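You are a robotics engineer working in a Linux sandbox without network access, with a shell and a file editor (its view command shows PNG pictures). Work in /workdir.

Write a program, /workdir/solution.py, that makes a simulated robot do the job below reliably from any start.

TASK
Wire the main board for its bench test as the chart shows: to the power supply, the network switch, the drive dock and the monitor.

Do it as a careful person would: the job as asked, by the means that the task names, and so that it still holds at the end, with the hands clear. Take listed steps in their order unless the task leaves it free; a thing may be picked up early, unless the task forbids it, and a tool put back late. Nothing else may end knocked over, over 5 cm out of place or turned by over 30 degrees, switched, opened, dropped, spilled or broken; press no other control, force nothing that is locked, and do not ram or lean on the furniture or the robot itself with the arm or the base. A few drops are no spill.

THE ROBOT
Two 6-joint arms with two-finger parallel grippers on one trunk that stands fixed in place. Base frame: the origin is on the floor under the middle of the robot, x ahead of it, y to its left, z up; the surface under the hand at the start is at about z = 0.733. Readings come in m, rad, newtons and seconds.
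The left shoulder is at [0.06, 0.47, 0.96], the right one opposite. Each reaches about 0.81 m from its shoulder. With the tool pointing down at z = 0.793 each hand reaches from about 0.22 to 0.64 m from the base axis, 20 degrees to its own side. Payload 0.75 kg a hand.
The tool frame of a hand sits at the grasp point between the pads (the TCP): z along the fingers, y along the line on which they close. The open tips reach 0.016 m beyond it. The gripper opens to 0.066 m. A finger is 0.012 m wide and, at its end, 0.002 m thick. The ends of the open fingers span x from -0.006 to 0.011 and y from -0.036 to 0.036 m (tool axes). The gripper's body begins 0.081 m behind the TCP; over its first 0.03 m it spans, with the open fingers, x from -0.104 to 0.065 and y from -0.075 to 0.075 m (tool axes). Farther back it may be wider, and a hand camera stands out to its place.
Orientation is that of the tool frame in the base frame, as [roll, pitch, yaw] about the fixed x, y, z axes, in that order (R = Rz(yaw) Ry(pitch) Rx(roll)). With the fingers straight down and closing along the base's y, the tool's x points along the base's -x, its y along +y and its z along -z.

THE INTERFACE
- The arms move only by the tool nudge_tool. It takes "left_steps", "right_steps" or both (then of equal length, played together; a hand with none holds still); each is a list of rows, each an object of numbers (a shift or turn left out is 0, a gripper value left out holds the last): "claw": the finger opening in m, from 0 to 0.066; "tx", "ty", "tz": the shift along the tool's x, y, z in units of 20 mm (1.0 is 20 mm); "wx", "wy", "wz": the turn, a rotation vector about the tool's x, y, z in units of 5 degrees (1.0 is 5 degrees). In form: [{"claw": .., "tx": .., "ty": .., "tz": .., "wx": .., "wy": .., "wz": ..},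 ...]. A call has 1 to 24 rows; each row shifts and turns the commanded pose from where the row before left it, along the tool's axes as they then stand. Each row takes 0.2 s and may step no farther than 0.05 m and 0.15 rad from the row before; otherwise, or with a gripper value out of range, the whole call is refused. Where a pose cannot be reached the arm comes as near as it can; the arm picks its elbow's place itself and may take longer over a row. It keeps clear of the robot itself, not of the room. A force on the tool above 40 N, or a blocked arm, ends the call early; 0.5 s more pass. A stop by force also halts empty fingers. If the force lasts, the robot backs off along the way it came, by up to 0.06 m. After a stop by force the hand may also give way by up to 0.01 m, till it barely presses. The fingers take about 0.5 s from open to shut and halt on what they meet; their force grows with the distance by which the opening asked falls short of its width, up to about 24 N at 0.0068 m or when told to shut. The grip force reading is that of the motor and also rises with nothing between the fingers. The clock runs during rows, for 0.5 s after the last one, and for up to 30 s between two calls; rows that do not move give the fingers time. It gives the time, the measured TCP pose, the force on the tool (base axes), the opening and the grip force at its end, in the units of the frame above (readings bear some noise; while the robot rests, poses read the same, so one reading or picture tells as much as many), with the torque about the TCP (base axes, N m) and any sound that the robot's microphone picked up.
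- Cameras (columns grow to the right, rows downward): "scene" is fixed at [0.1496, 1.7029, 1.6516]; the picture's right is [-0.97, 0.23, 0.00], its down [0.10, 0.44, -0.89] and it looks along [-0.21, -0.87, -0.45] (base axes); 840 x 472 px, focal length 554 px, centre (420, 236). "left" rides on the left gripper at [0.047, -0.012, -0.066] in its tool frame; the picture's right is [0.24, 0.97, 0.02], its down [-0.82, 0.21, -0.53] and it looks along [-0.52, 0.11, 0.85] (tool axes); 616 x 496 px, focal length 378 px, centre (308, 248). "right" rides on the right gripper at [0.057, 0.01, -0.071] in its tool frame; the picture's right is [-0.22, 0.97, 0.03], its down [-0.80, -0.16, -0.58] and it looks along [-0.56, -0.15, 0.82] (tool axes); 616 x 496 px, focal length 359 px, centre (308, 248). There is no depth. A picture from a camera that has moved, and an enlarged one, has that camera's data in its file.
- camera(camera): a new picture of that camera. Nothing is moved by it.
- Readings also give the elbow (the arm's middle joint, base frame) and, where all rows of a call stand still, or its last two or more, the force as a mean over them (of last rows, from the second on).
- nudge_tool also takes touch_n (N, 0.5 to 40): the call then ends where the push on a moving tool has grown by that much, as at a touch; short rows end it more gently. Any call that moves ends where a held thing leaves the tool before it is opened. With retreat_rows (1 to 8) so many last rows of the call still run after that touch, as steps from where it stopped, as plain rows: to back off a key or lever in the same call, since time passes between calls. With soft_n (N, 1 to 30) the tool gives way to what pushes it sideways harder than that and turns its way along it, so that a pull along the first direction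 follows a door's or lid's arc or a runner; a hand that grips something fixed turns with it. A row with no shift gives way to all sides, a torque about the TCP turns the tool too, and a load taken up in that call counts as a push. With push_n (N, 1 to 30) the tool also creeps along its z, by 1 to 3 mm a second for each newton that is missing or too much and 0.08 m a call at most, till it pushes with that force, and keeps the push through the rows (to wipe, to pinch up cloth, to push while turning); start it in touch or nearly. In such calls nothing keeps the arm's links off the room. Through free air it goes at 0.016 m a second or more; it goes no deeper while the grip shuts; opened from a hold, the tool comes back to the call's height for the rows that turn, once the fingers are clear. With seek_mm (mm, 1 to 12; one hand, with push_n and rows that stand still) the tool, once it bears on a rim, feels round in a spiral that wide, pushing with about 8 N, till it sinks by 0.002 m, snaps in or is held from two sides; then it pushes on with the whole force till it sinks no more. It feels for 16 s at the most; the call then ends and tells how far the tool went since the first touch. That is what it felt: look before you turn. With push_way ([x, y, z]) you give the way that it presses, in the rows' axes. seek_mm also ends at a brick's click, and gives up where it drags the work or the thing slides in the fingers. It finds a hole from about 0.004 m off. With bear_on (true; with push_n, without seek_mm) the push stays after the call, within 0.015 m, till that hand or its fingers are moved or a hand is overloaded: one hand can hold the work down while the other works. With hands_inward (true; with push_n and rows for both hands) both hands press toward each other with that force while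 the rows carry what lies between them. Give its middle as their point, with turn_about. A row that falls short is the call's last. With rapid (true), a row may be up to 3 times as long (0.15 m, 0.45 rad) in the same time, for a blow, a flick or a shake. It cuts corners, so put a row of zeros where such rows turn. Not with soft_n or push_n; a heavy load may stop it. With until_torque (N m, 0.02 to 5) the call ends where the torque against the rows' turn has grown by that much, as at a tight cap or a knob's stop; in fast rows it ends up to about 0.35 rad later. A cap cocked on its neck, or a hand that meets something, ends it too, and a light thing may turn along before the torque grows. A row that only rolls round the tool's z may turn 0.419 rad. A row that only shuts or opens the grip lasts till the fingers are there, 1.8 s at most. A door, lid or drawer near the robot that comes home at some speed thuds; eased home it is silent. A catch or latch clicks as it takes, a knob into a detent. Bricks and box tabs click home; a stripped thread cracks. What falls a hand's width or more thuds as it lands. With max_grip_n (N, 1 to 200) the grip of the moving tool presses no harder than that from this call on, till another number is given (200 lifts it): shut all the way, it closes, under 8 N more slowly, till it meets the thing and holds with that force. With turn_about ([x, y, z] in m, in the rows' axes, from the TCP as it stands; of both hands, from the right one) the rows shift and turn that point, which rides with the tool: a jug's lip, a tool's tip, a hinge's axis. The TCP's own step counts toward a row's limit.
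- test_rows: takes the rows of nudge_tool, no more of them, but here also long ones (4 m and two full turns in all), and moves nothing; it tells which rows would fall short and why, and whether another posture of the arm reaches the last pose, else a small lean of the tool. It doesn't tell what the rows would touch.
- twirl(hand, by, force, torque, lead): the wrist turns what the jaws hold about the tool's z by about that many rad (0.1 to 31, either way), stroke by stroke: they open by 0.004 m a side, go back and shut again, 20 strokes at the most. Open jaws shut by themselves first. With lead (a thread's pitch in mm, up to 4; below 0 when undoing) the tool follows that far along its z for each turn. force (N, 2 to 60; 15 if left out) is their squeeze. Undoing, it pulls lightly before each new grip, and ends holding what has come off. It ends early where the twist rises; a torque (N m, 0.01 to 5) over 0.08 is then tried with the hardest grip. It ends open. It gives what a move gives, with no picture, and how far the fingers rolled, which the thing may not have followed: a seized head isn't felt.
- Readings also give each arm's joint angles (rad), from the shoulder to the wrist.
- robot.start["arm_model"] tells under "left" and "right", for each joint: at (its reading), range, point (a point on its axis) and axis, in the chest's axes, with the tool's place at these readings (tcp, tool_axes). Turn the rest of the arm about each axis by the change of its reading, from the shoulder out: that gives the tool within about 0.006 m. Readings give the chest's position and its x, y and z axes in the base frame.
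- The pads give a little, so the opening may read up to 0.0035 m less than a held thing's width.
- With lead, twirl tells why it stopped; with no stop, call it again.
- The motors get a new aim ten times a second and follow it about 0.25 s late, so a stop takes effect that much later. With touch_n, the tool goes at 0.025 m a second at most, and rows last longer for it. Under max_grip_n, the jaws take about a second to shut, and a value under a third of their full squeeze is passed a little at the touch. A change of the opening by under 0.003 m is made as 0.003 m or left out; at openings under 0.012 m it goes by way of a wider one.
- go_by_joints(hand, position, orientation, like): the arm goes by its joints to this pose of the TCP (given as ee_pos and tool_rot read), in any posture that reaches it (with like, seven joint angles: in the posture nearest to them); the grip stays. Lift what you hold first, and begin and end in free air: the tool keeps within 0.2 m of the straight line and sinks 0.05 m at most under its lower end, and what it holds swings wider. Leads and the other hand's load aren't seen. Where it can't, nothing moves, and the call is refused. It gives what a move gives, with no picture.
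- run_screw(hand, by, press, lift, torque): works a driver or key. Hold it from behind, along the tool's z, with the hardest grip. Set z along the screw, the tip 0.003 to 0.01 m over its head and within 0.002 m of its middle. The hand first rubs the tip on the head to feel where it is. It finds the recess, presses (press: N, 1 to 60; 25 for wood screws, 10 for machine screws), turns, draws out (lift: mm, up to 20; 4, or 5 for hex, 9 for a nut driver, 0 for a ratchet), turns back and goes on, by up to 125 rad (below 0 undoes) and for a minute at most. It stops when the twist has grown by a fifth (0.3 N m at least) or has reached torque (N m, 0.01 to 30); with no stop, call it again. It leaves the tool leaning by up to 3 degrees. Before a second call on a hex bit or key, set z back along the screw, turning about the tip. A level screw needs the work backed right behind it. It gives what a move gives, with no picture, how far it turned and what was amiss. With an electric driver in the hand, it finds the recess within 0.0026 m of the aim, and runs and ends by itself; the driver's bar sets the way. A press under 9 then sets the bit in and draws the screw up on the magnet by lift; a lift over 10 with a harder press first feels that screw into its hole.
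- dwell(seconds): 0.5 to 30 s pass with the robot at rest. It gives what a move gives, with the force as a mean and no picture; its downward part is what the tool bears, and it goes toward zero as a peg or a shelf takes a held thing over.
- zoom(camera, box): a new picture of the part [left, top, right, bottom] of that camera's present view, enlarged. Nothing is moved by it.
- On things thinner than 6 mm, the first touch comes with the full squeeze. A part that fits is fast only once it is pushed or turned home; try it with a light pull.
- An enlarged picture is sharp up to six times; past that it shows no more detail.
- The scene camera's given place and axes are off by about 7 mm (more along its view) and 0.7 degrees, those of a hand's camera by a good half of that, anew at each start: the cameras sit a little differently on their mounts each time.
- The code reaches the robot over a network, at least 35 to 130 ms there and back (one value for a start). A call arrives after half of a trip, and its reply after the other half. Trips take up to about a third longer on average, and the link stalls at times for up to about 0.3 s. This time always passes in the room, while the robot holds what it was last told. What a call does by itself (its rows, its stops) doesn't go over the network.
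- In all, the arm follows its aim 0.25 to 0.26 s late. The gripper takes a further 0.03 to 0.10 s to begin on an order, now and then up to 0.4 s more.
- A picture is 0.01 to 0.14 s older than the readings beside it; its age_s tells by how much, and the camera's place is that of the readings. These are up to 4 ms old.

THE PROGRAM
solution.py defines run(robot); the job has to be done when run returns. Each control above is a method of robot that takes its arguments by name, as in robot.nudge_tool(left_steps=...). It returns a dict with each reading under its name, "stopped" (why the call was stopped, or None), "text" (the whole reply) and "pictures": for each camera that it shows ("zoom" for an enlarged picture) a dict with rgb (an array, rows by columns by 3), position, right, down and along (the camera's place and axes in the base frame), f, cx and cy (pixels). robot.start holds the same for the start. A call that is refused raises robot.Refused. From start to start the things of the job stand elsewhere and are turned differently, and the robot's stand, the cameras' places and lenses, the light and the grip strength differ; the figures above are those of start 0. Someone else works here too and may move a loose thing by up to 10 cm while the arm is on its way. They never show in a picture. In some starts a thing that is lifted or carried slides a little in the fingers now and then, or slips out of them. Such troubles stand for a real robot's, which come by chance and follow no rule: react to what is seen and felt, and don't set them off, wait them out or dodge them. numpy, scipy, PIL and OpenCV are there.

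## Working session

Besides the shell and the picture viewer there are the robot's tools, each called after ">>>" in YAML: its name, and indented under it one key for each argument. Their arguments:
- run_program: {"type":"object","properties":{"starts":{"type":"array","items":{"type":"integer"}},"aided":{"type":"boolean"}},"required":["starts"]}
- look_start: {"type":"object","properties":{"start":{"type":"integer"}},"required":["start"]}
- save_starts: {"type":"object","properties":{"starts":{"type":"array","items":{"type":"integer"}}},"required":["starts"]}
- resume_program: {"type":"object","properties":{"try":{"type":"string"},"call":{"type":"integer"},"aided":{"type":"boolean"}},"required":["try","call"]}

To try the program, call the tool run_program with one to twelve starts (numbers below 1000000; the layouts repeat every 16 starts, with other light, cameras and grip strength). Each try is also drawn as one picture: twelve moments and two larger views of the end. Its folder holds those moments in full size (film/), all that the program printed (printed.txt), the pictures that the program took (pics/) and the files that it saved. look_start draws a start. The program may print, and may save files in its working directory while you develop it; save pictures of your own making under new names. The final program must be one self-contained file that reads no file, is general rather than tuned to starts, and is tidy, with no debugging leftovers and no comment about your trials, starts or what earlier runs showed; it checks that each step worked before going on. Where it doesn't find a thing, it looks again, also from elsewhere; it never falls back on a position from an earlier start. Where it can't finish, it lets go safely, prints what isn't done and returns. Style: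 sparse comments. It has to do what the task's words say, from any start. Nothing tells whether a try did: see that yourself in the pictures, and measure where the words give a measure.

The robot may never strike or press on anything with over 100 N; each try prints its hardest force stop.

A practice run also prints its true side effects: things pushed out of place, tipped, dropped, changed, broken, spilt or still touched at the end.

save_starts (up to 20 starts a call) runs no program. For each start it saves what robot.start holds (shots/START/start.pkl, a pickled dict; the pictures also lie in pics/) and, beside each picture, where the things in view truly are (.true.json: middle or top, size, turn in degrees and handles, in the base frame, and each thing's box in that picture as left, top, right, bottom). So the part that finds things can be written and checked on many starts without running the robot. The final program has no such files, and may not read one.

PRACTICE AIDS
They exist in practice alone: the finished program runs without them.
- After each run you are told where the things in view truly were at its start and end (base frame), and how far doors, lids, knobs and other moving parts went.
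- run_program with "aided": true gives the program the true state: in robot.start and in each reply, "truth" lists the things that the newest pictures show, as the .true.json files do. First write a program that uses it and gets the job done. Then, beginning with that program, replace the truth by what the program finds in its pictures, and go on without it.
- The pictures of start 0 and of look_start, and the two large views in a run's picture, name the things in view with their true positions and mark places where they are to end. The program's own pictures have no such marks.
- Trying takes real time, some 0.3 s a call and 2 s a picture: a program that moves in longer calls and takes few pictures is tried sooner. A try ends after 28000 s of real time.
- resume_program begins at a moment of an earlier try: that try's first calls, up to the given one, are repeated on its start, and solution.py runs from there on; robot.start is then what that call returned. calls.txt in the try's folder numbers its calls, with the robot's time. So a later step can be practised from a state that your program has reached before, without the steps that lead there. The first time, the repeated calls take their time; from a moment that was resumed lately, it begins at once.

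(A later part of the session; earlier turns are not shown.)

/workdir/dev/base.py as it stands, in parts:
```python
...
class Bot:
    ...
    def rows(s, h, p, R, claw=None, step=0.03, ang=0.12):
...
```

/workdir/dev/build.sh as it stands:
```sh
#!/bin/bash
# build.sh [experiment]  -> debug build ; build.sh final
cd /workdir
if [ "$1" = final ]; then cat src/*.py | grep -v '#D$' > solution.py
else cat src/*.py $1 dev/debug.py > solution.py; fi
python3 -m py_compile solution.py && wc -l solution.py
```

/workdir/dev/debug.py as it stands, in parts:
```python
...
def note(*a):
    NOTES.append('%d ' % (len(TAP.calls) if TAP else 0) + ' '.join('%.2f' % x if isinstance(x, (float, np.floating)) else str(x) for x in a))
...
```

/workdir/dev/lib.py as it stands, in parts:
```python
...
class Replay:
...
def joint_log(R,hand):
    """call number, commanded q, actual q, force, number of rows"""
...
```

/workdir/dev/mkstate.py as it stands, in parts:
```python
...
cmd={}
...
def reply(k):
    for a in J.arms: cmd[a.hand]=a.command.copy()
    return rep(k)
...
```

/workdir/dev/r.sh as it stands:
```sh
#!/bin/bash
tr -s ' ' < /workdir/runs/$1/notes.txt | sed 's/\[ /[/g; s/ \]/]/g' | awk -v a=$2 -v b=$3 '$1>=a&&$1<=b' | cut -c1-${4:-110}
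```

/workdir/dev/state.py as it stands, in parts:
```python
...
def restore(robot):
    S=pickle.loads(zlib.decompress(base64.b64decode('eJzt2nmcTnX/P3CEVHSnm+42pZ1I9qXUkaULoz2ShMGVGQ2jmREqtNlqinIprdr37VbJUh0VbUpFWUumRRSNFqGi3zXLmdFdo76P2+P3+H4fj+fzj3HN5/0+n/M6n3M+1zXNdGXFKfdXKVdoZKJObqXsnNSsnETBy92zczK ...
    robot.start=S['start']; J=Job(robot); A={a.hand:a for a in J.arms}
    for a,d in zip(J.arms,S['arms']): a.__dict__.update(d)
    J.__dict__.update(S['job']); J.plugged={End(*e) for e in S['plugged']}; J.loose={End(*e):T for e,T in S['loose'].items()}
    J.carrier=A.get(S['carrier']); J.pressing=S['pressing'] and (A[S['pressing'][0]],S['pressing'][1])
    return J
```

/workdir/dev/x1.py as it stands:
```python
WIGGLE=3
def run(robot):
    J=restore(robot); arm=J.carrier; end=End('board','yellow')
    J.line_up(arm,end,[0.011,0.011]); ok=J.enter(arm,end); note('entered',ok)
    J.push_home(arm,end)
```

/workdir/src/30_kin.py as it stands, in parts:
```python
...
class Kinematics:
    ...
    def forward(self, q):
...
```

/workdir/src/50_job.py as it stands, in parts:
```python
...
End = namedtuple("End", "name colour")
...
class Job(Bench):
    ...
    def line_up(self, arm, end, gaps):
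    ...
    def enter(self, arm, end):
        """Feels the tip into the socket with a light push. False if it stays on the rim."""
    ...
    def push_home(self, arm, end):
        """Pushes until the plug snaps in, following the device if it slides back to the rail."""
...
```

```bash
cd /workdir && cat dev/s.py dev/debug.py dev/mkstate.py dev/sub.py; python3 dev/s.py 018_start2 018_start3 018_start4 | cut -c1-190
```

```text
#!/usr/bin/env python3
# one line per attempt
import sys,re
for d in sys.argv[1:]:
    print('##',d); out=[]; cur=None; insp=[]
    def flush():
        global cur
        if cur: print(' '.join(f'{k}:{v}' if k not in('h','plan','end') else str(v) for k,v in cur.items()))
        cur=None
    for l in open(f'/workdir/runs/{d}/notes.txt'):
        l=' '.join(l.split()).replace('[ ','[').replace(' ]',']'); w=l.split()
        if len(w)<2: continue
        k=w[1]
        if k=='=====': flush(); cur={'h':w[0]+' '+'-'.join(w[2:])}
        elif k=='inspect': flush(); insp.append(f'{w[3][0]}{w[2][:2]} {w[4]} {w[5][1:]}')
        elif k in('PLUGGED','cpu') or not w[0].isdigit() or k=='Traceback': flush(); k=='cpu' or print(l[:150])
        elif cur is None:
            if k in('!','found','REFUSED'): print(l[:100])
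        elif k=='plan': cur['plan']=w[2][0].upper()+w[6][:-3]+'/'+w[4][:-1]+('>' if 'place' in l else '')
        elif k in('red','yellow','blue','white'): cur['looks']=cur.get('looks',0)+1
        elif k=='line': cur['line']=cur.get('line',0)+1
        elif k in('f','pull'):
            n=int(cur.get(k,'0x').split('x')[0])+1; g=re.findall(r'\[([^\]]*)\]',l)
            cur[k]=f"{n}x{w[2]}N d{g[1].split()[0]} dev[{' '.join('%.0f'%float(x) for x in g[2].split())}]"
        elif k=='pressing': cur['hold']=w[2][:-3]
        elif k=='found': cur['found']=' '.join(w[3:6])
        elif k=='moved': cur['moved']=cur.get('moved',0)+1
        elif k=='!': cur['!']=cur.get('!','')+l.split('!')[1].replace(' heard:','')[:45]
        elif k in('SETBACK','REFUSED'): cur['end']=cur.get('end','')+f'@{w[0]} '+' '.join(w[1:])[:70]
    flush(); print(' | '.join(insp))

# ======== development only
import pickle, traceback, time
np.set_printoptions(precision=2, suppress=True, linewidth=200)
TRACE = []
NOTES = []
class Tap:
    def __init__(s, robot):
        s.robot = robot; s.start = robot.start; s.Refused = robot.Refused; s.calls = []
    def __getattr__(s, name):
        def call(**kw):
            try:
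                r = getattr(s.robot, name)(**kw)
            except s.Refused as e:
                s.calls.append((name, kw, {'refused': str(e)})); note('REFUSED', name, e); raise
            s.calls.append((name, kw, {k: ({c: {a: b for a, b in p.items() if a != 'rgb'} for c, p in v.items()} if k == 'pictures' else v) for k, v in r.items()}))
            extra = [l for l in r['text'].split('\n') if l.strip() and not l.startswith(('time', 'left_', 'right_', 'chest', 'stops so far')) and 'joints allow' not in l] if name not in ('camera', 'zoom') else []
            if extra: note('  !', ' | '.join(extra)[:150])
            return r
        return call
TAP = None
def note(*a):
    NOTES.append('%d ' % (len(TAP.calls) if TAP else 0) + ' '.join('%.2f' % x if isinstance(x, (float, np.floating)) else str(x) for x in a))
def mmdeg(d): return np.r_[d[:3] / MM, d[3:] / DEG].round(1)
def xyh(T): return '(%.0f %.0f %.1f h%.1f)' % (*(T[:3, 3] / MM), heading_of(T) / DEG)
_run = run
def run(robot):
    global TAP
    TAP = Tap(robot); t0 = time.process_time()
    try:
        _run(TAP)
    except Exception:
        note(traceback.format_exc()); print(traceback.format_exc()[-600:])
    finally:
        note('cpu', time.process_time() - t0)
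        if type(robot).__name__ != 'Replay':
            pickle.dump((robot.start, TAP.calls, TRACE), open('log.pkl', 'wb'))
            open('notes.txt', 'w').write('\n'.join(NOTES) + '\n')
# python3 mkstate.py RUN CALL [srcdir] -> dev/state.py (restore(robot) gives the Job at that moment)
import sys
src=sys.argv[3] if len(sys.argv)>3 else '/workdir/src'
exec(open('lib.py').read().replace('/workdir/src',src))
import zlib
os.chdir('/workdir')
R=Replay('runs/'+sys.argv[1],int(sys.argv[2])); J=Job(R)
cmd={}
rep=R.reply
def reply(k):
    for a in J.arms: cmd[a.hand]=a.command.copy()
    return rep(k)
R.reply=reply
try: J.work()
except R.End as e: print('stopped at',e)
st={k:v for k,v in R.start.items() if k not in('truth',)}
st['pictures']={c:dict(p,rgb=np.zeros_like(p['rgb'])) for c,p in st['pictures'].items() if c!='scene'}
S=dict(start=st,arms=[dict(errors=a.errors,drag=a.drag,command=cmd[a.hand],command_known=a.command_known,q=a.q,width=a.width) for a in J.arms],
  job=dict(table=J.table,scale=J.scale,panels=J.panels,trails=J.trails,held=J.held),
  plugged=[tuple(e) for e in J.plugged],loose={tuple(e):T for e,T in J.loose.items()},
  carrier=J.carrier and J.carrier.hand,pressing=J.pressing and (J.pressing[0].hand,J.pressing[1]))
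open('dev/state.py','w').write('''
import zlib,pickle
def restore(robot):
    S=pickle.loads(zlib.decompress(base64.b64decode(%r)))
    robot.start=S['start']; J=Job(robot); A={a.hand:a for a in J.arms}
    for a,d in zip(J.arms,S['arms']): a.__dict__.update(d)
    J.__dict__.update(S['job']); J.plugged={End(*e) for e in S['plugged']}; J.loose={End(*e):T for e,T in S['loose'].items()}
    J.carrier=A.get(S['carrier']); J.pressing=S['pressing'] and (A[S['pressing'][0]],S['pressing'][1])
    return J
'''%base64.b64encode(zlib.compress(pickle.dumps(S))).decode())
def sub(f,a,b):
    f='/workdir/src/'+{0:'00_head',1:'10_panel',2:'20_plug',3:'30_kin',4:'40_bench',5:'50_job'}[f]+'.py'
    s=open(f).read(); assert s.count(a)==1,(f,a,s.count(a)); open(f,'w').write(s.replace(a,b))
## 018_start2
36 board-yellow looks:1 L25/0.1 found:board [10.5 14.8 hold:18 line:4 f:18x31N d-8.6 dev[3 -1 -1] @145 SETBACK the plug did not go home
154 board-yellow looks:1 L25/0.1 hold:18 line:3 f:17x27N d0.2 dev[3 -2 -2] !: snap
237 switch-yellow looks:1 L20/0.0 found:switch [-0.6 0.5 @338 SETBACK the switch is not seen from in front of its socket
344 switch-yellow looks:1 L20/0.0 @351 SETBACK the plug is no longer where it was seen
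352 switch-yellow looks:1 L20/0.0 @361 SETBACK the plug is no longer where it was seen
362 board-blue looks:1 L40/2.8 @371 SETBACK the plug is no longer where it was seen
372 board-blue looks:1 L35/2.9 @380 SETBACK the plug is no longer where it was seen
381 board-blue looks:1 L40/2.7 @389 SETBACK the plug is no longer where it was seen
390 dock-blue looks:1 R20/0.0 line:3 f:17x29N d2. dev[0 4 -2]
462 supply-red looks:1 L30/0.4 found:supply [0.1 -0.2 @610 SETBACK the supply is not seen from in front of its socket
616 supply-red looks:5 L10/13.2> @632 SETBACK the plug is no longer where it was seen
633 monitor-white looks:2 R25/1.5 line:3 f:16x22N d0.8 dev[2 1 -0] !: snap
725 supply-red looks:3 L30/0.4 @738 SETBACK the plug is no longer where it was seen
739 switch-yellow looks:1 L20/0.0 @748 SETBACK the plug is no longer where it was seen
749 switch-yellow looks:1 L20/0.0 @756 SETBACK the plug is no longer where it was seen
757 board-red looks:7 L25/0.1 hold:17 line:4 f:18x26N d1.2 dev[1 -1 -1] !: snap
876 board-blue looks:1 R40/2.9 found:board [-10.1 -17.5 hold:18 line:3 f:18x29N d3.7 dev[-6 -16 -2] !: snap
1009 board-white looks:1 R15/0.9 @1061 SETBACK a lead is caught
1066 board-white looks:1 R20/0.0 @1075 SETBACK the plug is no longer where it was seen
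1076 board-white looks:1 R20/0.0 @1084 SETBACK the plug is no longer where it was seen
1085 supply-red looks:7 L30/0.4 @1104 SETBACK the plug is no longer where it was seen
1105 supply-red looks:6 L30/0.4 @1173 SETBACK a lead is caught
1179 board-white looks:1 R20/0.0 @1188 SETBACK the plug is no longer where it was seen
1189 board-white looks:1 R20/0.0 @1197 SETBACK the plug is no longer where it was seen
1213 found again board [10.5 14.6 -0.7 0.1 0.1 1.5]
1219 switch-yellow looks:1 L20/0.0 @1227 SETBACK the plug is no longer where it was seen
1228 supply-red looks:1 @1231 SETBACK the plug lies where it cannot be taken
1231 board-white looks:1 R25/0.2 @1238 SETBACK the plug is no longer where it was seen
1239 switch-yellow looks:1 L20/0.0 @1248 SETBACK the plug is no longer where it was seen
1249 supply-red looks:1 @1252 SETBACK the plug lies where it cannot be taken
1252 board-white looks:1 R25/0.2 @1259 SETBACK the plug is no longer where it was seen
1277 dock-blue R20/0.0 f:15x31N d0.7 dev[0 4 -2] !: stopped in row 1 (right hand): the force on 
1317 switch-yellow looks:1 L20/0.0 @1330 SETBACK the plug is no longer where it was seen
1331 switch-yellow looks:1 L20/0.0 @1340 SETBACK the plug is no longer where it was seen
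1341 supply-red looks:1 @1344 SETBACK the plug lies where it cannot be taken
1344 supply-red looks:1 @1346 SETBACK the plug lies where it cannot be taken
1346 board-white looks:1 R25/0.2 @1353 SETBACK the plug is no longer where it was seen
1354 board-white looks:1 R25/0.2 @1362 SETBACK the plug is no longer where it was seen
1381 PLUGGED 5 dict_values([2, 9, 4, 2, 9, 1, 1, 9])
wmo 1.00 0.2 | bdo 0.85 -1.9 | bbo 0.80 0.6 | ybo 0.99 -0.3 | rbo 1.00 -0.1 | wmo 0.99 0.2 | bdo 0.91 -2.3 | bbo 0.99 -0.1 | ybo 0.97 -0.1 | rbo 1.00 -0.1 | wmo 0.99 0.2 | bdo 0.81 0.5 | bbo
## 018_start3
36 board-yellow looks:1 L20/0.0 hold:19 line:3 f:26x23N d1.2 dev[19 -4 -8] !: snap
134 switch-yellow looks:1 L20/0.0 line:3 f:17x26N d1.4 dev[10 -6 0] !: snap
202 board-blue looks:1 R30/1.0 hold:19 line:3 f:31x30N d1.6 dev[25 -3 -5] !: stopped in row 1 (right hand): the force on 
323 monitor-white looks:2 R20/0.8 line:4 f:15x14N d0.1 dev[23 6 -4] !: snap
407 board-red looks:1 L20/0.0 hold:18 line:3 f:13x14N d-0.1 dev[26 -4 -5] !: snap
515 supply-red looks:1 L25/1.9 found:supply [-1.5 0.3 @675 SETBACK the supply is no longer where it was
684 supply-red looks:1 L30/3.1 found:supply [0.4 0.2 @974 SETBACK the supply is not seen from in front of its socket !: left hand out of reach, approached as far as left hand out of reach, a
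980 supply-red looks:1 L25/5.3 @996 SETBACK the fingers did not get down beside the plug
998 supply-red looks:1 L10/6.2 @1022 SETBACK the fingers did not get down beside the plug
1023 supply-red looks:1 L10/6.1 @1047 SETBACK the fingers did not get down beside the plug
1048 clear-board-white looks:1 R30/6.8>
1079 dock-blue looks:1 R20/0.0 line:5 f:27x23N d-1.1 dev[35 7 -2] !: stopped in row 1 (right hand): the force on  @1167 SETBACK the plug did not go home
1174 dock-blue looks:1 R20/0.0 !: stopped in row 2 (right hand): the held thin @1203 SETBACK the arm was stopped on its way
1205 dock-blue looks:1 R20/0.0 found:dock [-47.3 -2.4 line:3 f:28x30N d1.7 dev[43 8 -4] !: snap pull:2x1N d1.6 dev[36 6 -2]
1315 board-white looks:1 R20/0.0 found:board [-53.4 71.3 @1375 SETBACK a lead is caught
1380 board-white looks:1 L20/0.0 @1410 SETBACK the board is no longer where it was
1415 board-white looks:1 L20/0.0 @1445 SETBACK the board is no longer where it was
1451 board-white looks:1 L20/0.0 @1478 SETBACK the board is no longer where it was
1484 board-white looks:1 L20/0.0 @1513 SETBACK the board is no longer where it was
1540 found again switch [-8. 25.6 -1.2 0. 0. -9.9]
1543 supply-red looks:1 L25/5.5 !: left hand out of reach, approached as far as left hand out of reach, approached as far as left hand out of reach, approached as far as @1555 SETBACK the fi
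1557 board-white looks:2 L20/0.0 @1595 SETBACK the board is no longer where it was
1601 supply-red looks:1 L25/5.7 !: left hand out of reach, approached as far as left hand out of reach, approached as far as left hand out of reach, approached as far as @1613 SETBACK the fi
1615 board-white looks:1 L20/0.0 @1646 SETBACK the board is no longer where it was
1673 supply-red looks:1 L10/6.0 @1704 SETBACK the supply is no longer where it was
1710 supply-red looks:1 L25/2.0 @1735 SETBACK the supply is no longer where it was
1744 board-white looks:1 L20/0.0 @1772 SETBACK the plug is not seen in the fingers
1778 board-white looks:1 L25/0.1 @1811 SETBACK the board is no longer where it was
1839 PLUGGED 6 dict_values([1, 1, 1, 1, 1, 9, 3, 9])
wmo 0.99 -0.8 | bdo 0.99 0.1 | bbo 0.97 -0.9 | ybo 0.96 -0. | rbo 0.98 -0.7 | ysw 1.00 0.4 | wmo 1.00 -0.6 | bdo 0.99 -0.1 | bbo 0.99 -1. | ybo 0.96 0.1 | rbo 0.98 -0.7 | ysw 1.00 0.2 | wmo 
## 018_start4
36 switch-yellow looks:1 L25/0.2 line:7 f:23x21N d1.4 dev[11 -20 7] !: snap
123 board-blue looks:2 R20/0.0 hold:18 line:3 f:15x22N d1.4 dev[0 -0 -0] !: snap
208 board-yellow looks:1 R25/0.1 line:3 f:20x32N d-2. dev[3 2 -1] @279 SETBACK the plug did not go home !: stopped in row 4 (right hand): the force on 
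286 board-yellow looks:16 @327 SETBACK its plug was not found
327 board-yellow looks:16 @365 SETBACK its plug was not found
365 monitor-white looks:1 R20/1.8 line:3 f:14x17N d0.6 dev[19 5 -3] !: snap
426 board-yellow looks:16 @463 SETBACK its plug was not found
463 board-yellow looks:16 @499 SETBACK its plug was not found
499 dock-blue looks:2 R20/0.0 line:3 f:10x15N d1.6 dev[7 2 -1] !: snap
561 board-white looks:1 R15/0.1 @611 SETBACK a lead is caught
617 board-white looks:1 R20/0.0 @662 SETBACK a lead is caught
667 board-white looks:1 R20/0.0 @678 SETBACK the fingers did not close on the plug's sides
680 board-white looks:1 R20/0.0 @687 SETBACK the plug is no longer where it was seen
688 board-white looks:2 R20/0.0 @708 SETBACK a lead is caught
714 clear-board-yellow looks:12 R40/8.1> @747 SETBACK the plug is no longer where it was seen
748 board-red looks:1 L20/0.5 @835 SETBACK the board was not found
840 board-red looks:2 R25/0.4 @850 SETBACK the plug is no longer where it was seen
851 board-red looks:1 R25/0.4 found:board [-48.5 1.2 line:3 f:24x13N d-5.3 dev[28 12 -10] @957 SETBACK the plug did not go home
963 supply-red looks:1 L30/0.4 found:supply [0.2 -0.1 @1345 SETBACK the supply is not seen from in front of its socket
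1351 supply-red looks:1 L30/0.4 @1359 SETBACK the plug is no longer where it was seen
1360 supply-red looks:1 L30/0.4 @1367 SETBACK the plug is no longer where it was seen
1368 board-red looks:1 L25/0.4 @1381 SETBACK the plug is not seen in the fingers
1386 board-red looks:7 L25/0.4 hold:18 line:4 f:17x19N d0.1 dev[21 6 -7] !: snap
1506 supply-red looks:1 L30/0.4 @1513 SETBACK the plug is no longer where it was seen
1514 supply-red looks:1 L30/0.4 @1521 SETBACK the plug is no longer where it was seen found:monitor [-7.6 17.6
1547 supply-red looks:1 L30/0.4 @1553 SETBACK the plug is no longer where it was seen
1554 board-white looks:1 R20/0.0 hold:18 line:3 f:18x18N d0.2 dev[41 6 0] !: snap
1653 board-yellow looks:16 @1694 SETBACK its plug was not found
1694 board-yellow looks:16 @1734 SETBACK its plug was not found
1734 supply-red looks:1 L30/0.4 @1740 SETBACK the plug is no longer where it was seen
1762 board-yellow looks:16 @1802 SETBACK its plug was not found
1802 board-yellow looks:16 @1842 SETBACK its plug was not found
1842 supply-red looks:1 L30/0.4 @1848 SETBACK the plug is no longer where it was seen
1849 supply-red looks:1 L30/0.4 @1856 SETBACK the plug is no longer where it was seen
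1879 PLUGGED 6 dict_values([1, 1, 9, 1, 1, 6, 5, 9])
wmo 0.97 0.1 | bdo 0.97 -0.3 | bbo 0.99 -0.7 | rbo 0.97 -0. | ysw 0.94 -0.6 | wmo 0.99 -0.5 | bdo 0.97 -0.5 | wbo 1.00 0.1 | bbo 0.99 -1. | rbo 0.98 -0.6 | ysw 0.99 -0.6 | wmo 1.00 -0.4 | bd
```

```bash
cd /workdir && ls runs/018_start5 runs/018_start5/film; cat dev/pp.py; ls runs | tail -20
```

```text
runs/018_start5:
calls.txt
film
film.png
log.pkl
notes.txt
pics
printed.txt
solution.py

runs/018_start5/film:
00_0s.png
01_66s.png
02_99s.png
03_156s.png
04_243s.png
05_337s.png
06_511s.png
07_665s.png
08_818s.png
09_1006s.png
10_1177s.png
11_1380s.png
# python3 dev/pp.py RUN cols scale start:call,call ...
import sys,glob,os,numpy as np,cv2
from PIL import Image
from show import grid,picfiles
ims=[]
if os.path.exists('v/a.png'): os.remove('v/a.png')
for a in sys.argv[4:]:
    s,ks=a.split(':'); F=picfiles(f'runs/{sys.argv[1]}_start{s}')
    for k in map(int,ks.split(',')):
        k=min(j for j in F if j>=k); im=np.ascontiguousarray(np.array(Image.open(F[k]).convert('RGB'))[::-1,::-1]); im=cv2.resize(im,(616,496))
        cv2.putText(im,f'{s}:{k}',(5,28),0,1,(0,255,0),2); ims.append(im)
grid(ims,int(sys.argv[2]),'v/a.png',float(sys.argv[3]))
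008_start6
009_start1
009_start4
009_start6
010_start0
011_start0
012_start0
013_start0
014_start0
014_start1
015_start1
016_start1
017_start1
018_start2
018_start3
018_start4
018_start5
018_start7
018_start8
019_start4
```

```bash
cd /workdir && cat dev/f.py; cat > dev/prof.py <<'E'
#!/usr/bin/env python3
# depth at given forces for each push
import sys,re,numpy as np
for d in sys.argv[1:]:
    cur=None; rows=[]
    def flush():
        if rows:
            R=np.array(rows); F=np.maximum.accumulate(R[:,0]); s=''
            for f in (4,8,12,16,20,24,28):
                k=np.nonzero(F<=f)[0]; s+=' %5.1f'%R[k[-1],1] if len(k) and F[-1]>f-2 else '      '
            k=np.argmax(F>8)
            print(d[-8:].replace('start',''),'%-20s'%cur,s,'| %2.0fN %4.1f'%(F[-1],R[-1,1]),'| y,z,pit,yaw',R[k,2:6],snap)
        rows.clear()
    for l in open(f'/workdir/runs/{d}/notes.txt'):
        w=l.split()
        if len(w)<2: continue
        if w[1]=='=====': flush(); cur=w[0]+' '+w[-2][:3]+'-'+w[-1][0]; snap=''
        elif w[1]=='plan': cur+=' '+w[2][0]
        elif w[1]=='!' and 'snap' in l: snap='snap'
        elif w[1]=='f':
            g=re.findall(r'\[([^\]]*)\]',l); rows.append([float(w[2]),*map(float,g[1].split())])
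    flush()
E
python3 dev/prof.py 014_start0 014_start1 018_start{2,3,4,5,7,8} | sort -k3.5,3.5 -s
```

```text
# f.py RUN from to [every]: force/reading (depth y z pitch yaw) slip
import sys,re,numpy as np
cur=[];n=0
for l in open(f'/workdir/runs/{sys.argv[1]}/notes.txt'):
    w=l.split(); g=[np.array(x.split(),float) for x in re.findall(r'\[([-\d. ]*)\]',l)]
    if len(w)<2 or not w[0].isdigit() or not int(sys.argv[2])<=int(w[0])<=int(sys.argv[3]): continue
    if w[1] in('f','pull'):
        n+=1
        if n%int((sys.argv+[1])[4])==0: cur.append('%s/%d(%.1f %.1f %.1f|%.1f %.1f)s%.1f m%s'%(w[2],-g[0][0],*g[1],float(w[w.index('slip')+1]),l.split(']')[1].split()[1]))
    elif w[1] in('!','SETBACK'): cur.append(' '.join(w[1:4]))
print(sys.argv[1],'; '.join(cur))
4_0 36 sup-r l             -5.6  -3.3   0.5                         | 11N  0.5 | y,z,pit,yaw [-0.2  0.1  0.  -0.2] snap
4_0 133 mon-w r            -5.1  -4.0   0.4                         | 12N  0.4 | y,z,pit,yaw [ 0.2  0.2  0.2 -0.3] snap
4_0 189 swi-y l            -8.9  -7.2  -5.7  -5.7  -0.9             | 21N -0.8 | y,z,pit,yaw [-0.3 -1.1  0.4  0.3] snap
4_0 322 boa-y r           -10.2  -5.9  -5.4  -5.4  -1.5             | 20N -1.5 | y,z,pit,yaw [ 0.3  0.   0.2 -0.6] snap
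4_0 451 boa-b r            -8.0  -6.4  -4.6  -0.3  -0.3             | 19N -0.3 | y,z,pit,yaw [ 0.2 -0.1  0.4 -0.5] snap
4_0 788 doc-b r            -5.6  -5.0  -0.1                         | 14N -0.1 | y,z,pit,yaw [-0.1  1.  -0.2  2.4] snap
4_0 850 boa-w r            -6.1   0.0   0.1                         | 11N  0.1 | y,z,pit,yaw [-0.1  0.7  0.2  0.1] snap
4_1 36 boa-y r            -12.3  -9.3  -5.8  -5.6  -5.0  -4.1  -0.5 | 28N -0.5 | y,z,pit,yaw [ 0.2  0.4  0.1 -0.2] snap
4_1 152 boa-b r            -7.7  -7.7  -8.0                         | 11N -8.0 | y,z,pit,yaw [ 1.3 -0.2  0.1 -0. ] 
4_1 298 boa-b r            -8.0  -8.0  -7.6                         | 11N -7.6 | y,z,pit,yaw [ 2.9  1.2 -0.   0.5] 
4_1 418 boa-b r            -8.2  -8.2  -8.2                         | 11N -8.2 | y,z,pit,yaw [ 2.  -0.1  0.1  0.4] 
4_1 563 sup-r l            -7.0  -4.6   0.2                         | 11N  0.2 | y,z,pit,yaw [-0.1 -0.   0.2 -0.3] snap
4_1 750 mon-w r            -6.3  -4.9  -3.8   0.4                   | 15N  0.4 | y,z,pit,yaw [ 0.2 -0.6  0.4 -0.1] snap
4_1 815 swi-y l            -8.4  -7.4  -6.6  -5.6  -0.8             | 21N -0.3 | y,z,pit,yaw [ 0.6 -1.4  0.  -2.9] snap
4_1 899 boa-r l            -3.0  -2.8  -0.5                         | 14N  1.1 | y,z,pit,yaw [-0.1 -1.6  0.6  0.3] snap
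4_1 1002 boa-b r           -8.3  -8.2  -8.0                         | 11N -8.0 | y,z,pit,yaw [1.2 0.1 0.  0.1] 
4_1 1131 boa-b r           -7.2  -7.2  -7.2  -7.4                   | 17N -7.9 | y,z,pit,yaw [ 1.  -0.3  0.1  0. ] 
4_1 1302 doc-b r           -8.2  -6.9  -5.8  -5.3  -3.9   0.3       | 23N  0.3 | y,z,pit,yaw [ 0.4 -1.5  0.2 -0.1] snap
4_1 1436 boa-w r           -7.6  -7.9  -7.4                         | 13N -7.7 | y,z,pit,yaw [ 3.4  0.4 -0.   1.1] 
4_1 1577 boa-w r           -8.3  -8.1                               | 10N -7.9 | y,z,pit,yaw [ 2.7 -0.2  0.   0.4] 
4_1 1718 boa-w r           -8.0  -7.8  -7.7                         | 12N -7.7 | y,z,pit,yaw [ 1.4  0.6  0.2 -0.1] 
4_1 1847 boa-w r           -7.1  -7.2  -7.1  -7.3   0.5             | 19N  0.5 | y,z,pit,yaw [ 1.2 -0.2  0.2  0. ] snap
4_1 1968 boa-b r           -8.0  -8.0  -7.9                         | 12N -7.9 | y,z,pit,yaw [ 1.4 -0.1  0.3 -0.1] 
4_1 2194 boa-b r           -8.1  -8.1  -8.2                         | 11N -8.2 | y,z,pit,yaw [ 1.4 -0.1  0.1 -0. ] 
4_1 2330 boa-b r           -8.1  -8.0  -7.8                         | 12N -7.8 | y,z,pit,yaw [ 1.3 -0.1  0.2 -0. ] 
8_2 36 boa-y l             -8.6  -8.9  -8.9  -8.9  -8.8  -8.8  -8.7 | 31N -8.6 | y,z,pit,yaw [-3.4 -0.6  0.1 -0.5] 
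8_2 154 boa-y l            -9.7  -6.4  -6.0  -5.5  -5.1  -4.3   0.2 | 27N  0.2 | y,z,pit,yaw [ 0.  -0.8  0.5  0.2] snap
8_2 390 doc-b r            -4.6  -1.5  -1.5  -1.4  -0.5  -0.5   1.9 | 29N  2.0 | y,z,pit,yaw [-1.6 -1.1  0.4 -0. ] 
8_2 633 mon-w r            -6.2  -5.9  -5.4  -3.6   0.3             | 22N  0.8 | y,z,pit,yaw [-0.1 -0.3  0.   0.9] snap
8_2 757 boa-r l            -5.3  -4.1  -3.3  -3.3  -2.5   0.9       | 26N  1.2 | y,z,pit,yaw [-0.8 -0.6  0.4  0.1] snap
8_2 876 boa-b r            -4.9  -5.1  -5.1  -2.6  -1.7  -0.8   2.9 | 29N  3.7 | y,z,pit,yaw [-0.2 -3.4  0.1  0.1] snap
8_2 1277 doc-b r           -1.7   0.0   0.4   0.4   0.4   0.5   0.5 | 31N  0.7 | y,z,pit,yaw [ 0.1 -0.3  0.4 -0.6] 
8_3 36 boa-y l            -10.9  -8.5  -7.3  -4.8   0.4   1.2       | 23N  1.2 | y,z,pit,yaw [ 0.6 -0.2  0.   0.4] snap
8_3 134 swi-y l            -6.0  -4.1  -2.8  -2.5  -2.1   1.4       | 26N  1.4 | y,z,pit,yaw [ 0.3 -0.2  0.5  0.3] snap
8_3 202 boa-b r            -6.9  -6.9  -6.8  -4.9  -3.2  -3.2  -3.0 | 30N  1.6 | y,z,pit,yaw [ 0.5 -0.4 -0.  -0.2] 
8_3 323 mon-w r            -5.3  -3.5   0.1                         | 14N  0.1 | y,z,pit,yaw [0.  1.5 0.2 0.3] snap
8_3 407 boa-r l            -5.5  -3.8  -0.1                         | 14N -0.1 | y,z,pit,yaw [-0.3 -0.1  0.1  0. ] snap
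8_3 1079 doc-b r           -6.7  -6.1  -5.7  -5.7  -5.5  -1.1       | 24N -1.1 | y,z,pit,yaw [ 0.2 -0.  -0.2 -0.2] 
8_3 1205 doc-b r           -6.0  -6.0  -4.7  -4.5  -3.1  -3.0   0.7 | 30N  1.7 | y,z,pit,yaw [-0.1 -0.3  0.4  0.3] snap
8_4 36 swi-y l             -4.7  -3.2  -1.9  -1.3   1.2             | 21N  1.4 | y,z,pit,yaw [ 0.3 -0.   0.2  0. ] snap
8_4 123 boa-b r            -6.2  -5.4  -4.3  -1.2  -1.2             | 22N  1.4 | y,z,pit,yaw [-0.4 -0.4  0.2  0. ] snap
8_4 208 boa-y r           -10.1 -10.0 -10.2 -10.2 -10.1 -10.1  -2.4 | 32N -2.0 | y,z,pit,yaw [-0.2 -1.9  0.4  0.2] 
8_4 365 mon-w r            -6.4  -5.0  -1.8   0.6                   | 17N  0.6 | y,z,pit,yaw [-0.3  0.1 -0.2  0.3] snap
8_4 499 doc-b r            -4.1  -3.7   1.5   1.6                   | 15N  1.6 | y,z,pit,yaw [-0.2 -0.3  0.6 -0.1] snap
8_4 851 boa-r r            -7.8  -6.3  -5.5                         | 13N -5.3 | y,z,pit,yaw [-0.  -0.1 -0.   0.9] 
8_4 1386 boa-r l           -6.8  -4.3  -4.1  -4.0   0.1             | 19N  0.1 | y,z,pit,yaw [-0.2  0.1  0.2  0.2] snap
8_4 1554 boa-w r           -6.3  -5.9  -4.7   0.1                   | 18N  0.2 | y,z,pit,yaw [ 0.3  0.1  0.1 -0.2] snap
8_5 36 boa-y l            -10.5  -9.6  -7.1  -6.5  -6.2             | 22N -0.5 | y,z,pit,yaw [-0.1  0.1 -0.  -0.1] snap
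8_5 145 swi-y l            -6.6  -5.7  -5.1  -1.2                   | 18N  0.2 | y,z,pit,yaw [-0.3  0.3 -0.   0.4] snap
8_5 212 boa-r l            -7.2  -5.0  -3.8  -3.4  -3.3   0.4       | 26N  1.7 | y,z,pit,yaw [0.3 0.6 0.2 0.1] snap
8_5 326 sup-r l            -6.6  -5.0  -4.5  -3.6  -3.1             | 21N -3.1 | y,z,pit,yaw [-0.7 -0.5  0.3 -0.4] snap
8_5 586 mon-w r            -6.3  -5.9  -4.9  -4.0   0.4             | 20N  0.4 | y,z,pit,yaw [ 0.2 -0.1  0.2 -0. ] snap
8_5 662 boa-b r            -8.4  -7.0  -4.9  -4.0   0.2             | 19N  0.2 | y,z,pit,yaw [ 0.3  0.3  0.2 -0.2] snap
8_5 777 doc-b r            -6.6  -6.1  -5.7  -1.7   0.7             | 20N  0.7 | y,z,pit,yaw [ 0.4  0.1 -0.1 -0. ] snap
8_7 36 boa-b r             -7.2  -6.7  -6.2  -6.1  -5.9  -5.8   0.7 | 30N  0.8 | y,z,pit,yaw [ 0.5  0.1 -0.   0.1] snap
8_7 153 doc-b r            -6.2  -5.1  -4.5  -3.1  -2.4  -2.4       | 26N  2.0 | y,z,pit,yaw [-0.2 -0.3  0.4 -0.1] 
8_7 1325 mon-w r           -4.1  -4.0  -4.1  -4.0  -4.0  -3.9  -3.8 | 33N -3.7 | y,z,pit,yaw [ 3.8 -1.4  0.8  0. ] 
8_7 1416 mon-w r           -2.9  -1.4  -1.4  -1.3  -0.3  -0.2  -0.0 | 28N -0.0 | y,z,pit,yaw [-1.8  0.1  0.4 -0.2] 
8_7 1477 boa-y l           -7.8  -5.6  -0.2   3.2                   | 16N  3.2 | y,z,pit,yaw [ 1.2 -1.9  0.6  0. ] snap
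8_7 1582 swi-y l           -8.7  -8.5  -9.0  -8.7  -4.7  -2.9  -2.9 | 32N -2.8 | y,z,pit,yaw [ 0.2 -1.4  0.6  0.4] 
8_7 1689 boa-r l           -5.5  -3.7  -3.8  -1.1                   | 17N -0.0 | y,z,pit,yaw [-0.9 -0.7  0.4  0.5] snap
8_7 2392 boa-w r           -3.6  -3.7  -3.5  -3.5  -3.6  -3.5  -3.6 | 32N -3.5 | y,z,pit,yaw [ 0.7  0.4  0.2 -0.2] 
8_7 2505 boa-w r           -3.7  -3.5  -3.7  -3.8  -3.8             | 21N -3.7 | y,z,pit,yaw [ 0.8  1.1  0.2 -0.7] 
8_7 2629 mon-w r           -4.5  -4.5  -4.2  -4.0  -1.7   0.5       | 25N  1.0 | y,z,pit,yaw [ 0.9 -0.1  0.1  0.1] snap
8_7 3036 boa-w r           -4.1  -4.1  -4.0  -4.0  -4.2  -4.0  -3.8 | 32N -3.8 | y,z,pit,yaw [ 7.1  0.7 -0.4  0.7] 
8_7 3138 swi-y l           -7.9  -6.6  -4.7  -4.2  -4.2  -3.6  -3.6 | 31N -1.9 | y,z,pit,yaw [ 0.6 -0.1  0.1 -0.5] 
8_7 3833 boa-w r           -5.4  -5.2  -5.3  -5.3  -5.2  -5.3  -5.2 | 32N -5.2 | y,z,pit,yaw [ 1.6 -0.8  0.6  0. ] 
8_7 3948 boa-w r           -5.0  -5.2  -5.2  -5.1  -5.1  -5.1  -5.2 | 31N -6.0 | y,z,pit,yaw [ 4.3  0.7 -0.4  0.4] 
8_8 36 boa-y l             -9.5  -6.5  -5.1  -4.5   0.5             | 21N  0.5 | y,z,pit,yaw [ 0.  -0.   0.2  0.2] snap
8_8 137 swi-y l            -7.8  -5.8  -2.9  -1.9   0.3   0.4   0.4 | 32N  0.4 | y,z,pit,yaw [-0.2  0.1  0.3  0.5] 
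8_8 222 boa-b l            -5.6  -4.7  -4.4  -2.9   1.5   1.5       | 23N  1.5 | y,z,pit,yaw [ 0.4  1.1 -0.1 -1.3] snap
8_8 302 doc-b r            -7.7  -7.0  -6.0  -4.8   0.1             | 19N  0.1 | y,z,pit,yaw [ 0.5  0.2 -0.1  0.1] snap
8_8 388 boa-r l            -5.9  -4.9  -3.7  -2.2  -2.0   1.5       | 23N  1.5 | y,z,pit,yaw [-0.6 -0.4 -0.4 -0.2] snap
8_8 561 sup-r l           -13.5  -6.6  -4.7  -4.7  -4.7  -4.7  -4.7 | 28N -4.7 | y,z,pit,yaw [-0.2 -0.4 -0.  -0.5] 
8_8 833 mon-w r            -6.4  -5.8  -1.0   0.4                   | 15N  0.4 | y,z,pit,yaw [0.3 0.2 0.1 0.4] snap
```

```bash
cd /workdir/dev && python3 - <<'E'
s=open('mkstate.py').read()
s=s.replace("R=Replay('runs/'+sys.argv[1],int(sys.argv[2])); J=Job(R)","""class Loose(Replay):
    def __getattr__(s,name):
        def call(**kw):
            if s.k>=s.stop: raise s.End(s.k)
            if s.calls[s.k][0]!=name:
                print('differs at',s.k,name,s.calls[s.k][0])
                if name=='nudge_tool': return s.reply(s.k-1)
                while s.calls[s.k][0]=='nudge_tool': s.k+=1
            s.k+=1; return s.reply(s.k-1)
        return call
R=Loose('runs/'+sys.argv[1],int(sys.argv[2])); J=Job(R)""")
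s=s.replace("st={k:v","""for a in J.arms:
    L=[e for e in joint_log(R,a.hand)[1] if e[0]<=int(sys.argv[2])][-1]; cmd[a.hand]=a.kin.forward(L[1]); a.q=L[2]
print(J.carrier and J.carrier.hand,J.plugged)
st={k:v""",1)
open('mkstate.py','w').write(s)
E
python3 mkstate.py 018_start4 239 /tmp/src_018; cd ..; dev/build.sh "dev/state.py dev/x1.py"; python3 dev/f.py 018_start4 208 280
```

```text
differs at 222 nudge_tool zoom
differs at 227 camera nudge_tool
differs at 233 camera nudge_tool
1761 solution.py
018_start4 -0/7(-12.0 -0.6 -0.2|0.3 0.0)s-0.1 m14; 1/8(-10.7 0.5 0.6|-0.0 -0.3)s-0.1 m14; 2/8(-10.1 -0.1 0.0|0.1 -0.2)s-0.1 m14; 3/13(-10.1 -0.2 0.1|0.1 0.1)s-0.1 m14; 5/12(-10.2 -0.1 0.1|0.5 -0.2)s-0.1 m14; 6/0(-10.0 -0.3 -2.1|-0.1 0.8)s-0.1 m14; 9/15(-10.1 -0.2 -1.9|0.4 0.2)s-0.1 m14; 10/18(-10.2 -0.1 -2.1|0.4 -0.3)s-0.1 m14; 12/18(-10.2 0.1 -2.1|0.4 -0.9)s-0.1 m14; 14/-1(-10.2 -0.0 -1.8|-0.1 -0.2)s-0.2 m14; 17/21(-10.1 -0.0 0.3|0.0 -0.2)s-0.2 m14; 19/24(-10.1 0.0 0.6|0.1 -0.4)s-0.2 m14; 21/22(-10.2 0.1 0.5|0.1 -0.5)s-0.2 m14; 23/26(-10.1 0.6 0.2|0.1 -0.9)s-0.3 m14; 25/29(-10.1 0.5 -0.0|0.1 -0.7)s-0.3 m14; 27/17(-10.1 0.5 -0.1|0.1 -0.6)s-0.3 m14; 24/2(-3.5 -0.8 0.0|-0.8 0.0)s-0.6 m14; 28/28(-2.4 -0.4 0.1|0.0 0.1)s-0.6 m14; 29/32(-2.1 -0.3 0.1|0.2 -0.1)s-0.6 m15; 32/25(-2.0 -0.3 0.2|0.2 -0.1)s-0.6 m15; SETBACK the plugTraceback (most recent call last):
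  File "/workdir/dev/mkstate.py", line 24, in <module>
    try: J.work()
         ~~~~~~^^
  File "/tmp/src_018/50_job.py", line 708, in work
    self.attempt(end)
    ~~~~~~~~~~~~^^^^^
  File "/tmp/src_018/50_job.py", line 664, in attempt
    plug = self.find_plug(end)
  File "/tmp/src_018/50_job.py", line 164, in find_plug
    views.append(self.overlook(arm, spot, heading, 0, 0.24))
                 ~~~~~~~~~~~~~^^^^^^^^^^^^^^^^^^^^^^^^^^^^^
  File "/tmp/src_018/50_job.py", line 131, in overlook
    return arm.look()
           ~~~~~~~~^^
  File "/tmp/src_018/30_kin.py", line 247, in look
    return self.picture(self.robot.camera(camera=self.hand), self.hand)
           ~~~~~~~~~~~~^^^^^^^^^^^^^^^^^^^^^^^^^^^^^^^^^^^^^^^^^^^^^^^^
  File "/tmp/src_018/30_kin.py", line 239, in picture
    view = View(reply["pictures"][name])
                ~~~~~~~~~~~~~~~~~^^^^^^
KeyError: 'right'
```

```bash
cd /workdir && dev/r.sh 018_start4 208 246 130; ls runs/018_start4/pics | wc -l; cat dev/show.py | head -30; diff /tmp/src_018/20_plug.py <(sed -n '/plugs and fingers/,/- arms/p' runs/018_start4/solution.py) | head -20
```

```text
208 ===== board yellow
211 yellow [('0.54', '(491 -78 751.7 h-22.0)')]
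211 plan right cost 0.11 pitch 25.00 open 26.61 
215 lying 0.77 [1.2 -0.9 -1.4 -2.3 2.8 -0.3]
218 lying 0.68 [-1.3 0.6 1.5 2.4 2.1 0.6]
220 down [-0.2 -0.6 -0.2 -0.1 0.1 -0.5]
221 width -1.01
223 in hand 0.82 [1.4 -0.5 1.1 -0.4 -1.2 0.1]
231 in hand 0.82 [-1.1 0.2 0.4 -0. 1.4 -0.4]
231 panel 22 [-0.8 0.2 0.7 -0. -0.1 0.2]
235 in hand 0.75 [1.8 -0.5 -0.7 -0.4 -1.9 -0.]
235 line 0.75 8 [-21.4 -0.9 -0.6 -0.8 -1.9 -0.]
237 in hand 0.71 [-0.3 0.1 0.2 0.1 0. 0.]
237 line 0.71 12 [-11. -1.3 -0.4 0. -0.1 0.2]
239 line 0.87 13 [-4.7 0.5 -0. 0.2 -0. 0.4]
241 f -0 [-7 -8 2] 0.81 14 [-12. -0.6 -0.2 0.3 0.] dev [-0.5 -0.1 -0.1] slip -0.09 side 0.00
243 f 1 [-8 -7 3] 0.81 14 [-10.7 0.5 0.6 -0. -0.3] dev [-0.2 0.3 -0.1] slip -0.14 side 0.78
245 f 2 [-8 -7 2] 0.79 14 [-10.1 -0.1 0. 0.1 -0.2] dev [-0.2 0.3 -0.1] slip -0.12 side 0.20
996
import pickle,sys,numpy as np,cv2
from PIL import Image
def grid(ims,cols,out,scale=1):
    h=max(i.shape[0] for i in ims); w=max(i.shape[1] for i in ims)
    rows=-(-len(ims)//cols)
    G=np.zeros((rows*h,cols*w,3),np.uint8)
    for k,i in enumerate(ims):
        G[k//cols*h:k//cols*h+i.shape[0],k%cols*w:k%cols*w+i.shape[1]]=i if i.ndim==3 else i[...,None]
    if scale!=1: G=cv2.resize(G,None,fx=scale,fy=scale,interpolation=cv2.INTER_AREA)
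    Image.fromarray(G).save(out)
def picfiles(d):
    import glob
    F=sorted((int(f.split('/')[-1].split('_')[0]),f) for f in glob.glob(d+'/pics/*.png'))
    F=[f for n,f in F if n>0]
    K=[int(l.split()[0]) for l in open(d+'/calls.txt') if l.split()[3] in('camera','zoom')]
    return dict(zip(K,F))
if __name__=='__main__':
    L=pickle.load(open(sys.argv[1]+'/log.pkl','rb'))
    idx=eval(sys.argv[2]) if len(sys.argv)>2 and sys.argv[2]!='all' else range(len(L))
    ims=[]
    for i in idx:
        im=L[i][2]['rgb']
        im=np.ascontiguousarray(im[::-1,::-1] if L[i][1]!='scene' else im)
        cv2.putText(im,f'{i} {L[i][0]}',(5,20),0,.6,(255,255,0),1)
        ims.append(im)
    grid(ims,int(sys.argv[3]) if len(sys.argv)>3 else 3,'v/a.png',float(sys.argv[4]) if len(sys.argv)>4 else 1)
1,2d0
< 
< 
216a215,217
> 
> 
> # ---------------------------------------------------------------- arms
```

```bash
cd /workdir/dev && python3 - <<'E'
s=open('mkstate.py').read()
s=s.replace("""            if s.calls[s.k][0]!=name:
                print('differs at',s.k,name,s.calls[s.k][0])
                if name=='nudge_tool': return s.reply(s.k-1)
                while s.calls[s.k][0]=='nudge_tool': s.k+=1""","""            kind=lambda n,kw,*_: 'claw' if 'claw' in str(kw) else n
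            if kind(*s.calls[s.k])!=kind(name,kw):
                print('differs at',s.k,name,s.calls[s.k][0])
                if kind(name,kw)=='nudge_tool': return s.reply(max(j for j in range(s.k) if s.calls[j][0]=='nudge_tool'))
                while kind(*s.calls[s.k])=='nudge_tool': s.k+=1""")
open('mkstate.py','w').write(s)
E
python3 mkstate.py 018_start4 239 /tmp/src_018 2>&1 | tail -4; cd ..; dev/build.sh "dev/state.py dev/x1.py"
```

```text
  File "/tmp/src_018/30_kin.py", line 109, in take
    self.read = frame(Rotation.from_euler("xyz", reply[self.hand + "_tool_rot"]).as_matrix(),
                                                 ~~~~~^^^^^^^^^^^^^^^^^^^^^^^^^
KeyError: 'right_tool_rot'
1761 solution.py
```

```bash
cd /workdir/dev && python3 mkstate.py 018_start4 239 /tmp/src_018 2>&1 | grep -v '^  ' | head; sed -n '219,224p' ../runs/018_start4/calls.txt | cut -c1-150
```

```text
differs at 229 nudge_tool nudge_tool
Traceback (most recent call last):
Setback: a lead is caught

During handling of the above exception, another exception occurred:

Traceback (most recent call last):
KeyError: 'right_tool_rot'
219 215.0 s nudge_tool
220 215.8 s nudge_tool
221 217.0 s nudge_tool
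222 218.4 s nudge_tool
223 218.5 s zoom
224 219.5 s nudge_tool
```

```bash
cd /workdir/dev && python3 - <<'E'
s=open('mkstate.py').read()
s=s.replace("R=Loose('runs/'+sys.argv[1],int(sys.argv[2]))","R=Loose('runs/'+sys.argv[1],int(os.environ.get('STOP',sys.argv[2])))")
s=s.replace("for a in J.arms:\n    L=","exec(os.environ.get('THEN',''))\nfor a in J.arms:\n    L=")
open('mkstate.py','w').write(s)
E
STOP=223 THEN='
v=view_at(R,J,231); J.measure_held(v,"yellow"); J.measure_panel(v,"board")
for k in (235,237):
    v=view_at(R,J,k); J.follow_panel(v,"board",(0,0),1); J.measure_held(v,"yellow")
print(NOTES[-4:])' python3 mkstate.py 018_start4 239 /tmp/src_018 2>&1 | tail -4; cd ..; dev/build.sh "dev/state.py dev/x1.py"
```

```text
stopped at 223
['0   in hand 0.82 [-1.1  0.2  0.4 -0.   1.3 -0.4]', '0   panel 22 [-0.8  0.2  0.7 -0.  -0.1  0.2]', '0   in hand 0.74 [ 1.8 -0.5 -0.7 -0.4 -1.9 -0. ]', '0   in hand 0.71 [-0.3  0.1  0.2  0.1  0.   0. ]']
right {End(name='switch', colour='yellow'), End(name='board', colour='blue')}
1761 solution.py
```

>>> resume_program:
  try: "018_start4"
  call: 239
  aided: true

```text
start 4: the program ran to its end; ended at 265 s after 54 calls; force stops 0; side effects: test yellow lead b is still touched; picture: runs/020_start4/film.png
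truly, at the start (base frame, m): red lead middle [0.322, 0.199, 0.746]; red plug middle [0.448, 0.246, 0.75], turned -91.0 degrees; red plug middle [0.43, 0.168, 0.75], turned -73.0 degrees; yellow lead middle [0.314, -0.029, 0.746]; yellow plug middle [0.398, 0.067, 0.75], turned -61.0 degrees; yellow plug middle [0.44, -0.011, 0.751], turned -59.0 degrees; blue lead middle [0.358, -0.055, 0.747]; blue plug middle [0.487, -0.105, 0.749], turned -127.0 degrees; blue plug middle [0.4, -0.166, 0.749], turned -135.0 degrees; white lead middle [0.364, -0.338, 0.746]; white plug middle [0.458, -0.243, 0.75], turned -65.0 degrees; white plug middle [0.474, -0.319, 0.75], turned -55.0 degrees; drive dock middle [0.599, -0.296, 0.804], turned -92.0 degrees; test monitor middle [0.588, -0.434, 0.843], turned -88.0 degrees; main board test rig middle [0.607, -0.096, 0.771], turned -89.0 degrees; network switch middle [0.59, 0.114, 0.78], turned -87.0 degrees
truly, at the end (base frame, m): red lead middle [0.322, 0.199, 0.746]; red plug middle [0.448, 0.246, 0.75], turned -91.0 degrees; red plug middle [0.43, 0.168, 0.75], turned -73.0 degrees; yellow lead middle [0.413, 0.005, 0.765]; yellow plug middle [0.526, 0.089, 0.787], turned -79.0 degrees; yellow plug middle [0.533, -0.067, 0.787], turned -91.0 degrees; blue lead middle [0.382, -0.083, 0.757]; blue plug middle [0.53, -0.121, 0.787], turned -91.0 degrees; blue plug middle [0.403, -0.183, 0.749], turned -132.0 degrees; white lead middle [0.364, -0.338, 0.746]; white plug middle [0.458, -0.243, 0.75], turned -65.0 degrees; white plug middle [0.474, -0.319, 0.75], turned -55.0 degrees; main board test rig middle [0.609, -0.095, 0.771], turned -90.0 degrees; network switch middle [0.602, 0.103, 0.78], turned -80.0 degrees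; drive dock middle [0.599, -0.296, 0.804], turned -92.0 degrees; wiring chart middle [0.826, -0.18, 0.868], turned -83.0 degrees
```

```bash
cd /workdir && python3 dev/f.py 020_start4 0 60; dev/r.sh 020_start4 0 10 120
```

```text
020_start4 1/8(-12.6 -1.3 0.7|-0.1 -0.0)s-0.3 m14; 1/8(-11.7 -0.4 -0.9|-0.1 -0.1)s-0.1 m14; 2/8(-11.3 -0.0 -0.0|-0.0 0.1)s-0.2 m14; 3/7(-10.8 0.3 -0.0|-0.1 -0.0)s-0.2 m14; 5/11(-10.4 0.2 -0.0|-0.0 -0.2)s-0.1 m14; 3/11(-10.2 0.2 -0.1|-0.1 -0.5)s-0.2 m14; 5/11(-9.6 0.2 -0.1|-0.1 -0.4)s-0.2 m14; 7/11(-9.1 0.1 -0.1|-0.1 -0.1)s-0.1 m14; 8/11(-8.9 0.0 1.5|-0.1 0.6)s-0.1 m15; 9/13(-7.3 0.0 1.5|-0.1 0.7)s-0.1 m15; 12/19(-5.7 0.2 1.5|-0.0 -0.1)s-0.1 m14; 14/15(-5.7 0.2 1.5|0.0 -0.4)s-0.1 m14; 15/16(-4.7 0.3 0.6|-0.4 -0.2)s-0.2 m14; 17/20(-4.7 0.3 0.6|-0.3 -0.3)s-0.2 m14; 19/13(-4.5 0.4 0.2|-0.5 -0.3)s-0.3 m14; 21/18(-4.4 0.3 0.3|-0.1 -0.2)s-0.3 m14; 23/21(-4.3 0.4 0.1|-0.5 -0.2)s-0.4 m14; 26/25(-4.2 0.4 0.1|-0.4 -0.3)s-0.3 m14; 27/30(-3.9 0.4 0.8|-0.2 -0.2)s-0.4 m14; 29/30(-3.8 0.4 0.8|-0.1 -0.4)s-0.4 m14; ! heard: snap; 28/27(0.2 0.4 0.7|-0.9 0.2)s-0.4 m15; 32/33(0.2 0.3 0.6|-0.3 0.0)s-0.5 m16
2 in hand 0.97 [-2. 0.7 0.9 0.8 2.1 0.3]
2 line 0.97 12 [-12.7 1.3 0.4 0.5 2. 0.5]
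4 in hand 0.95 [0.1 0. -0. 0.2 -0.1 0.1]
4 line 0.95 13 [-11. 0.8 0.4 0.4 0.1 0.7]
6 line 0.94 14 [-3.7 -1.3 0.2 -0.2 0.1 -0.2]
8 line 0.96 14 [-2.7 1.7 0.3 0.2 0. 0.3]
10 line 0.92 14 [-3.3 -0.9 0.5 -0.3 0.1 -0.1]
```

```bash
cd /workdir && cat > dev/x1.py <<'E'
WIGGLE=3
def run(robot):
    J=restore(robot); arm=J.carrier; end=End('board','yellow')
    J.measure_held=lambda *a:None
    sh=J.see_held
    J.see_held=lambda *a:(sh(*a),J.held)[1]
    J.line_up(arm,end,[]); ok=J.enter(arm,end); note('entered',ok)
    J.push_home(arm,end)
E
dev/build.sh "dev/state.py dev/x1.py"
```

```text
1764 solution.py
```

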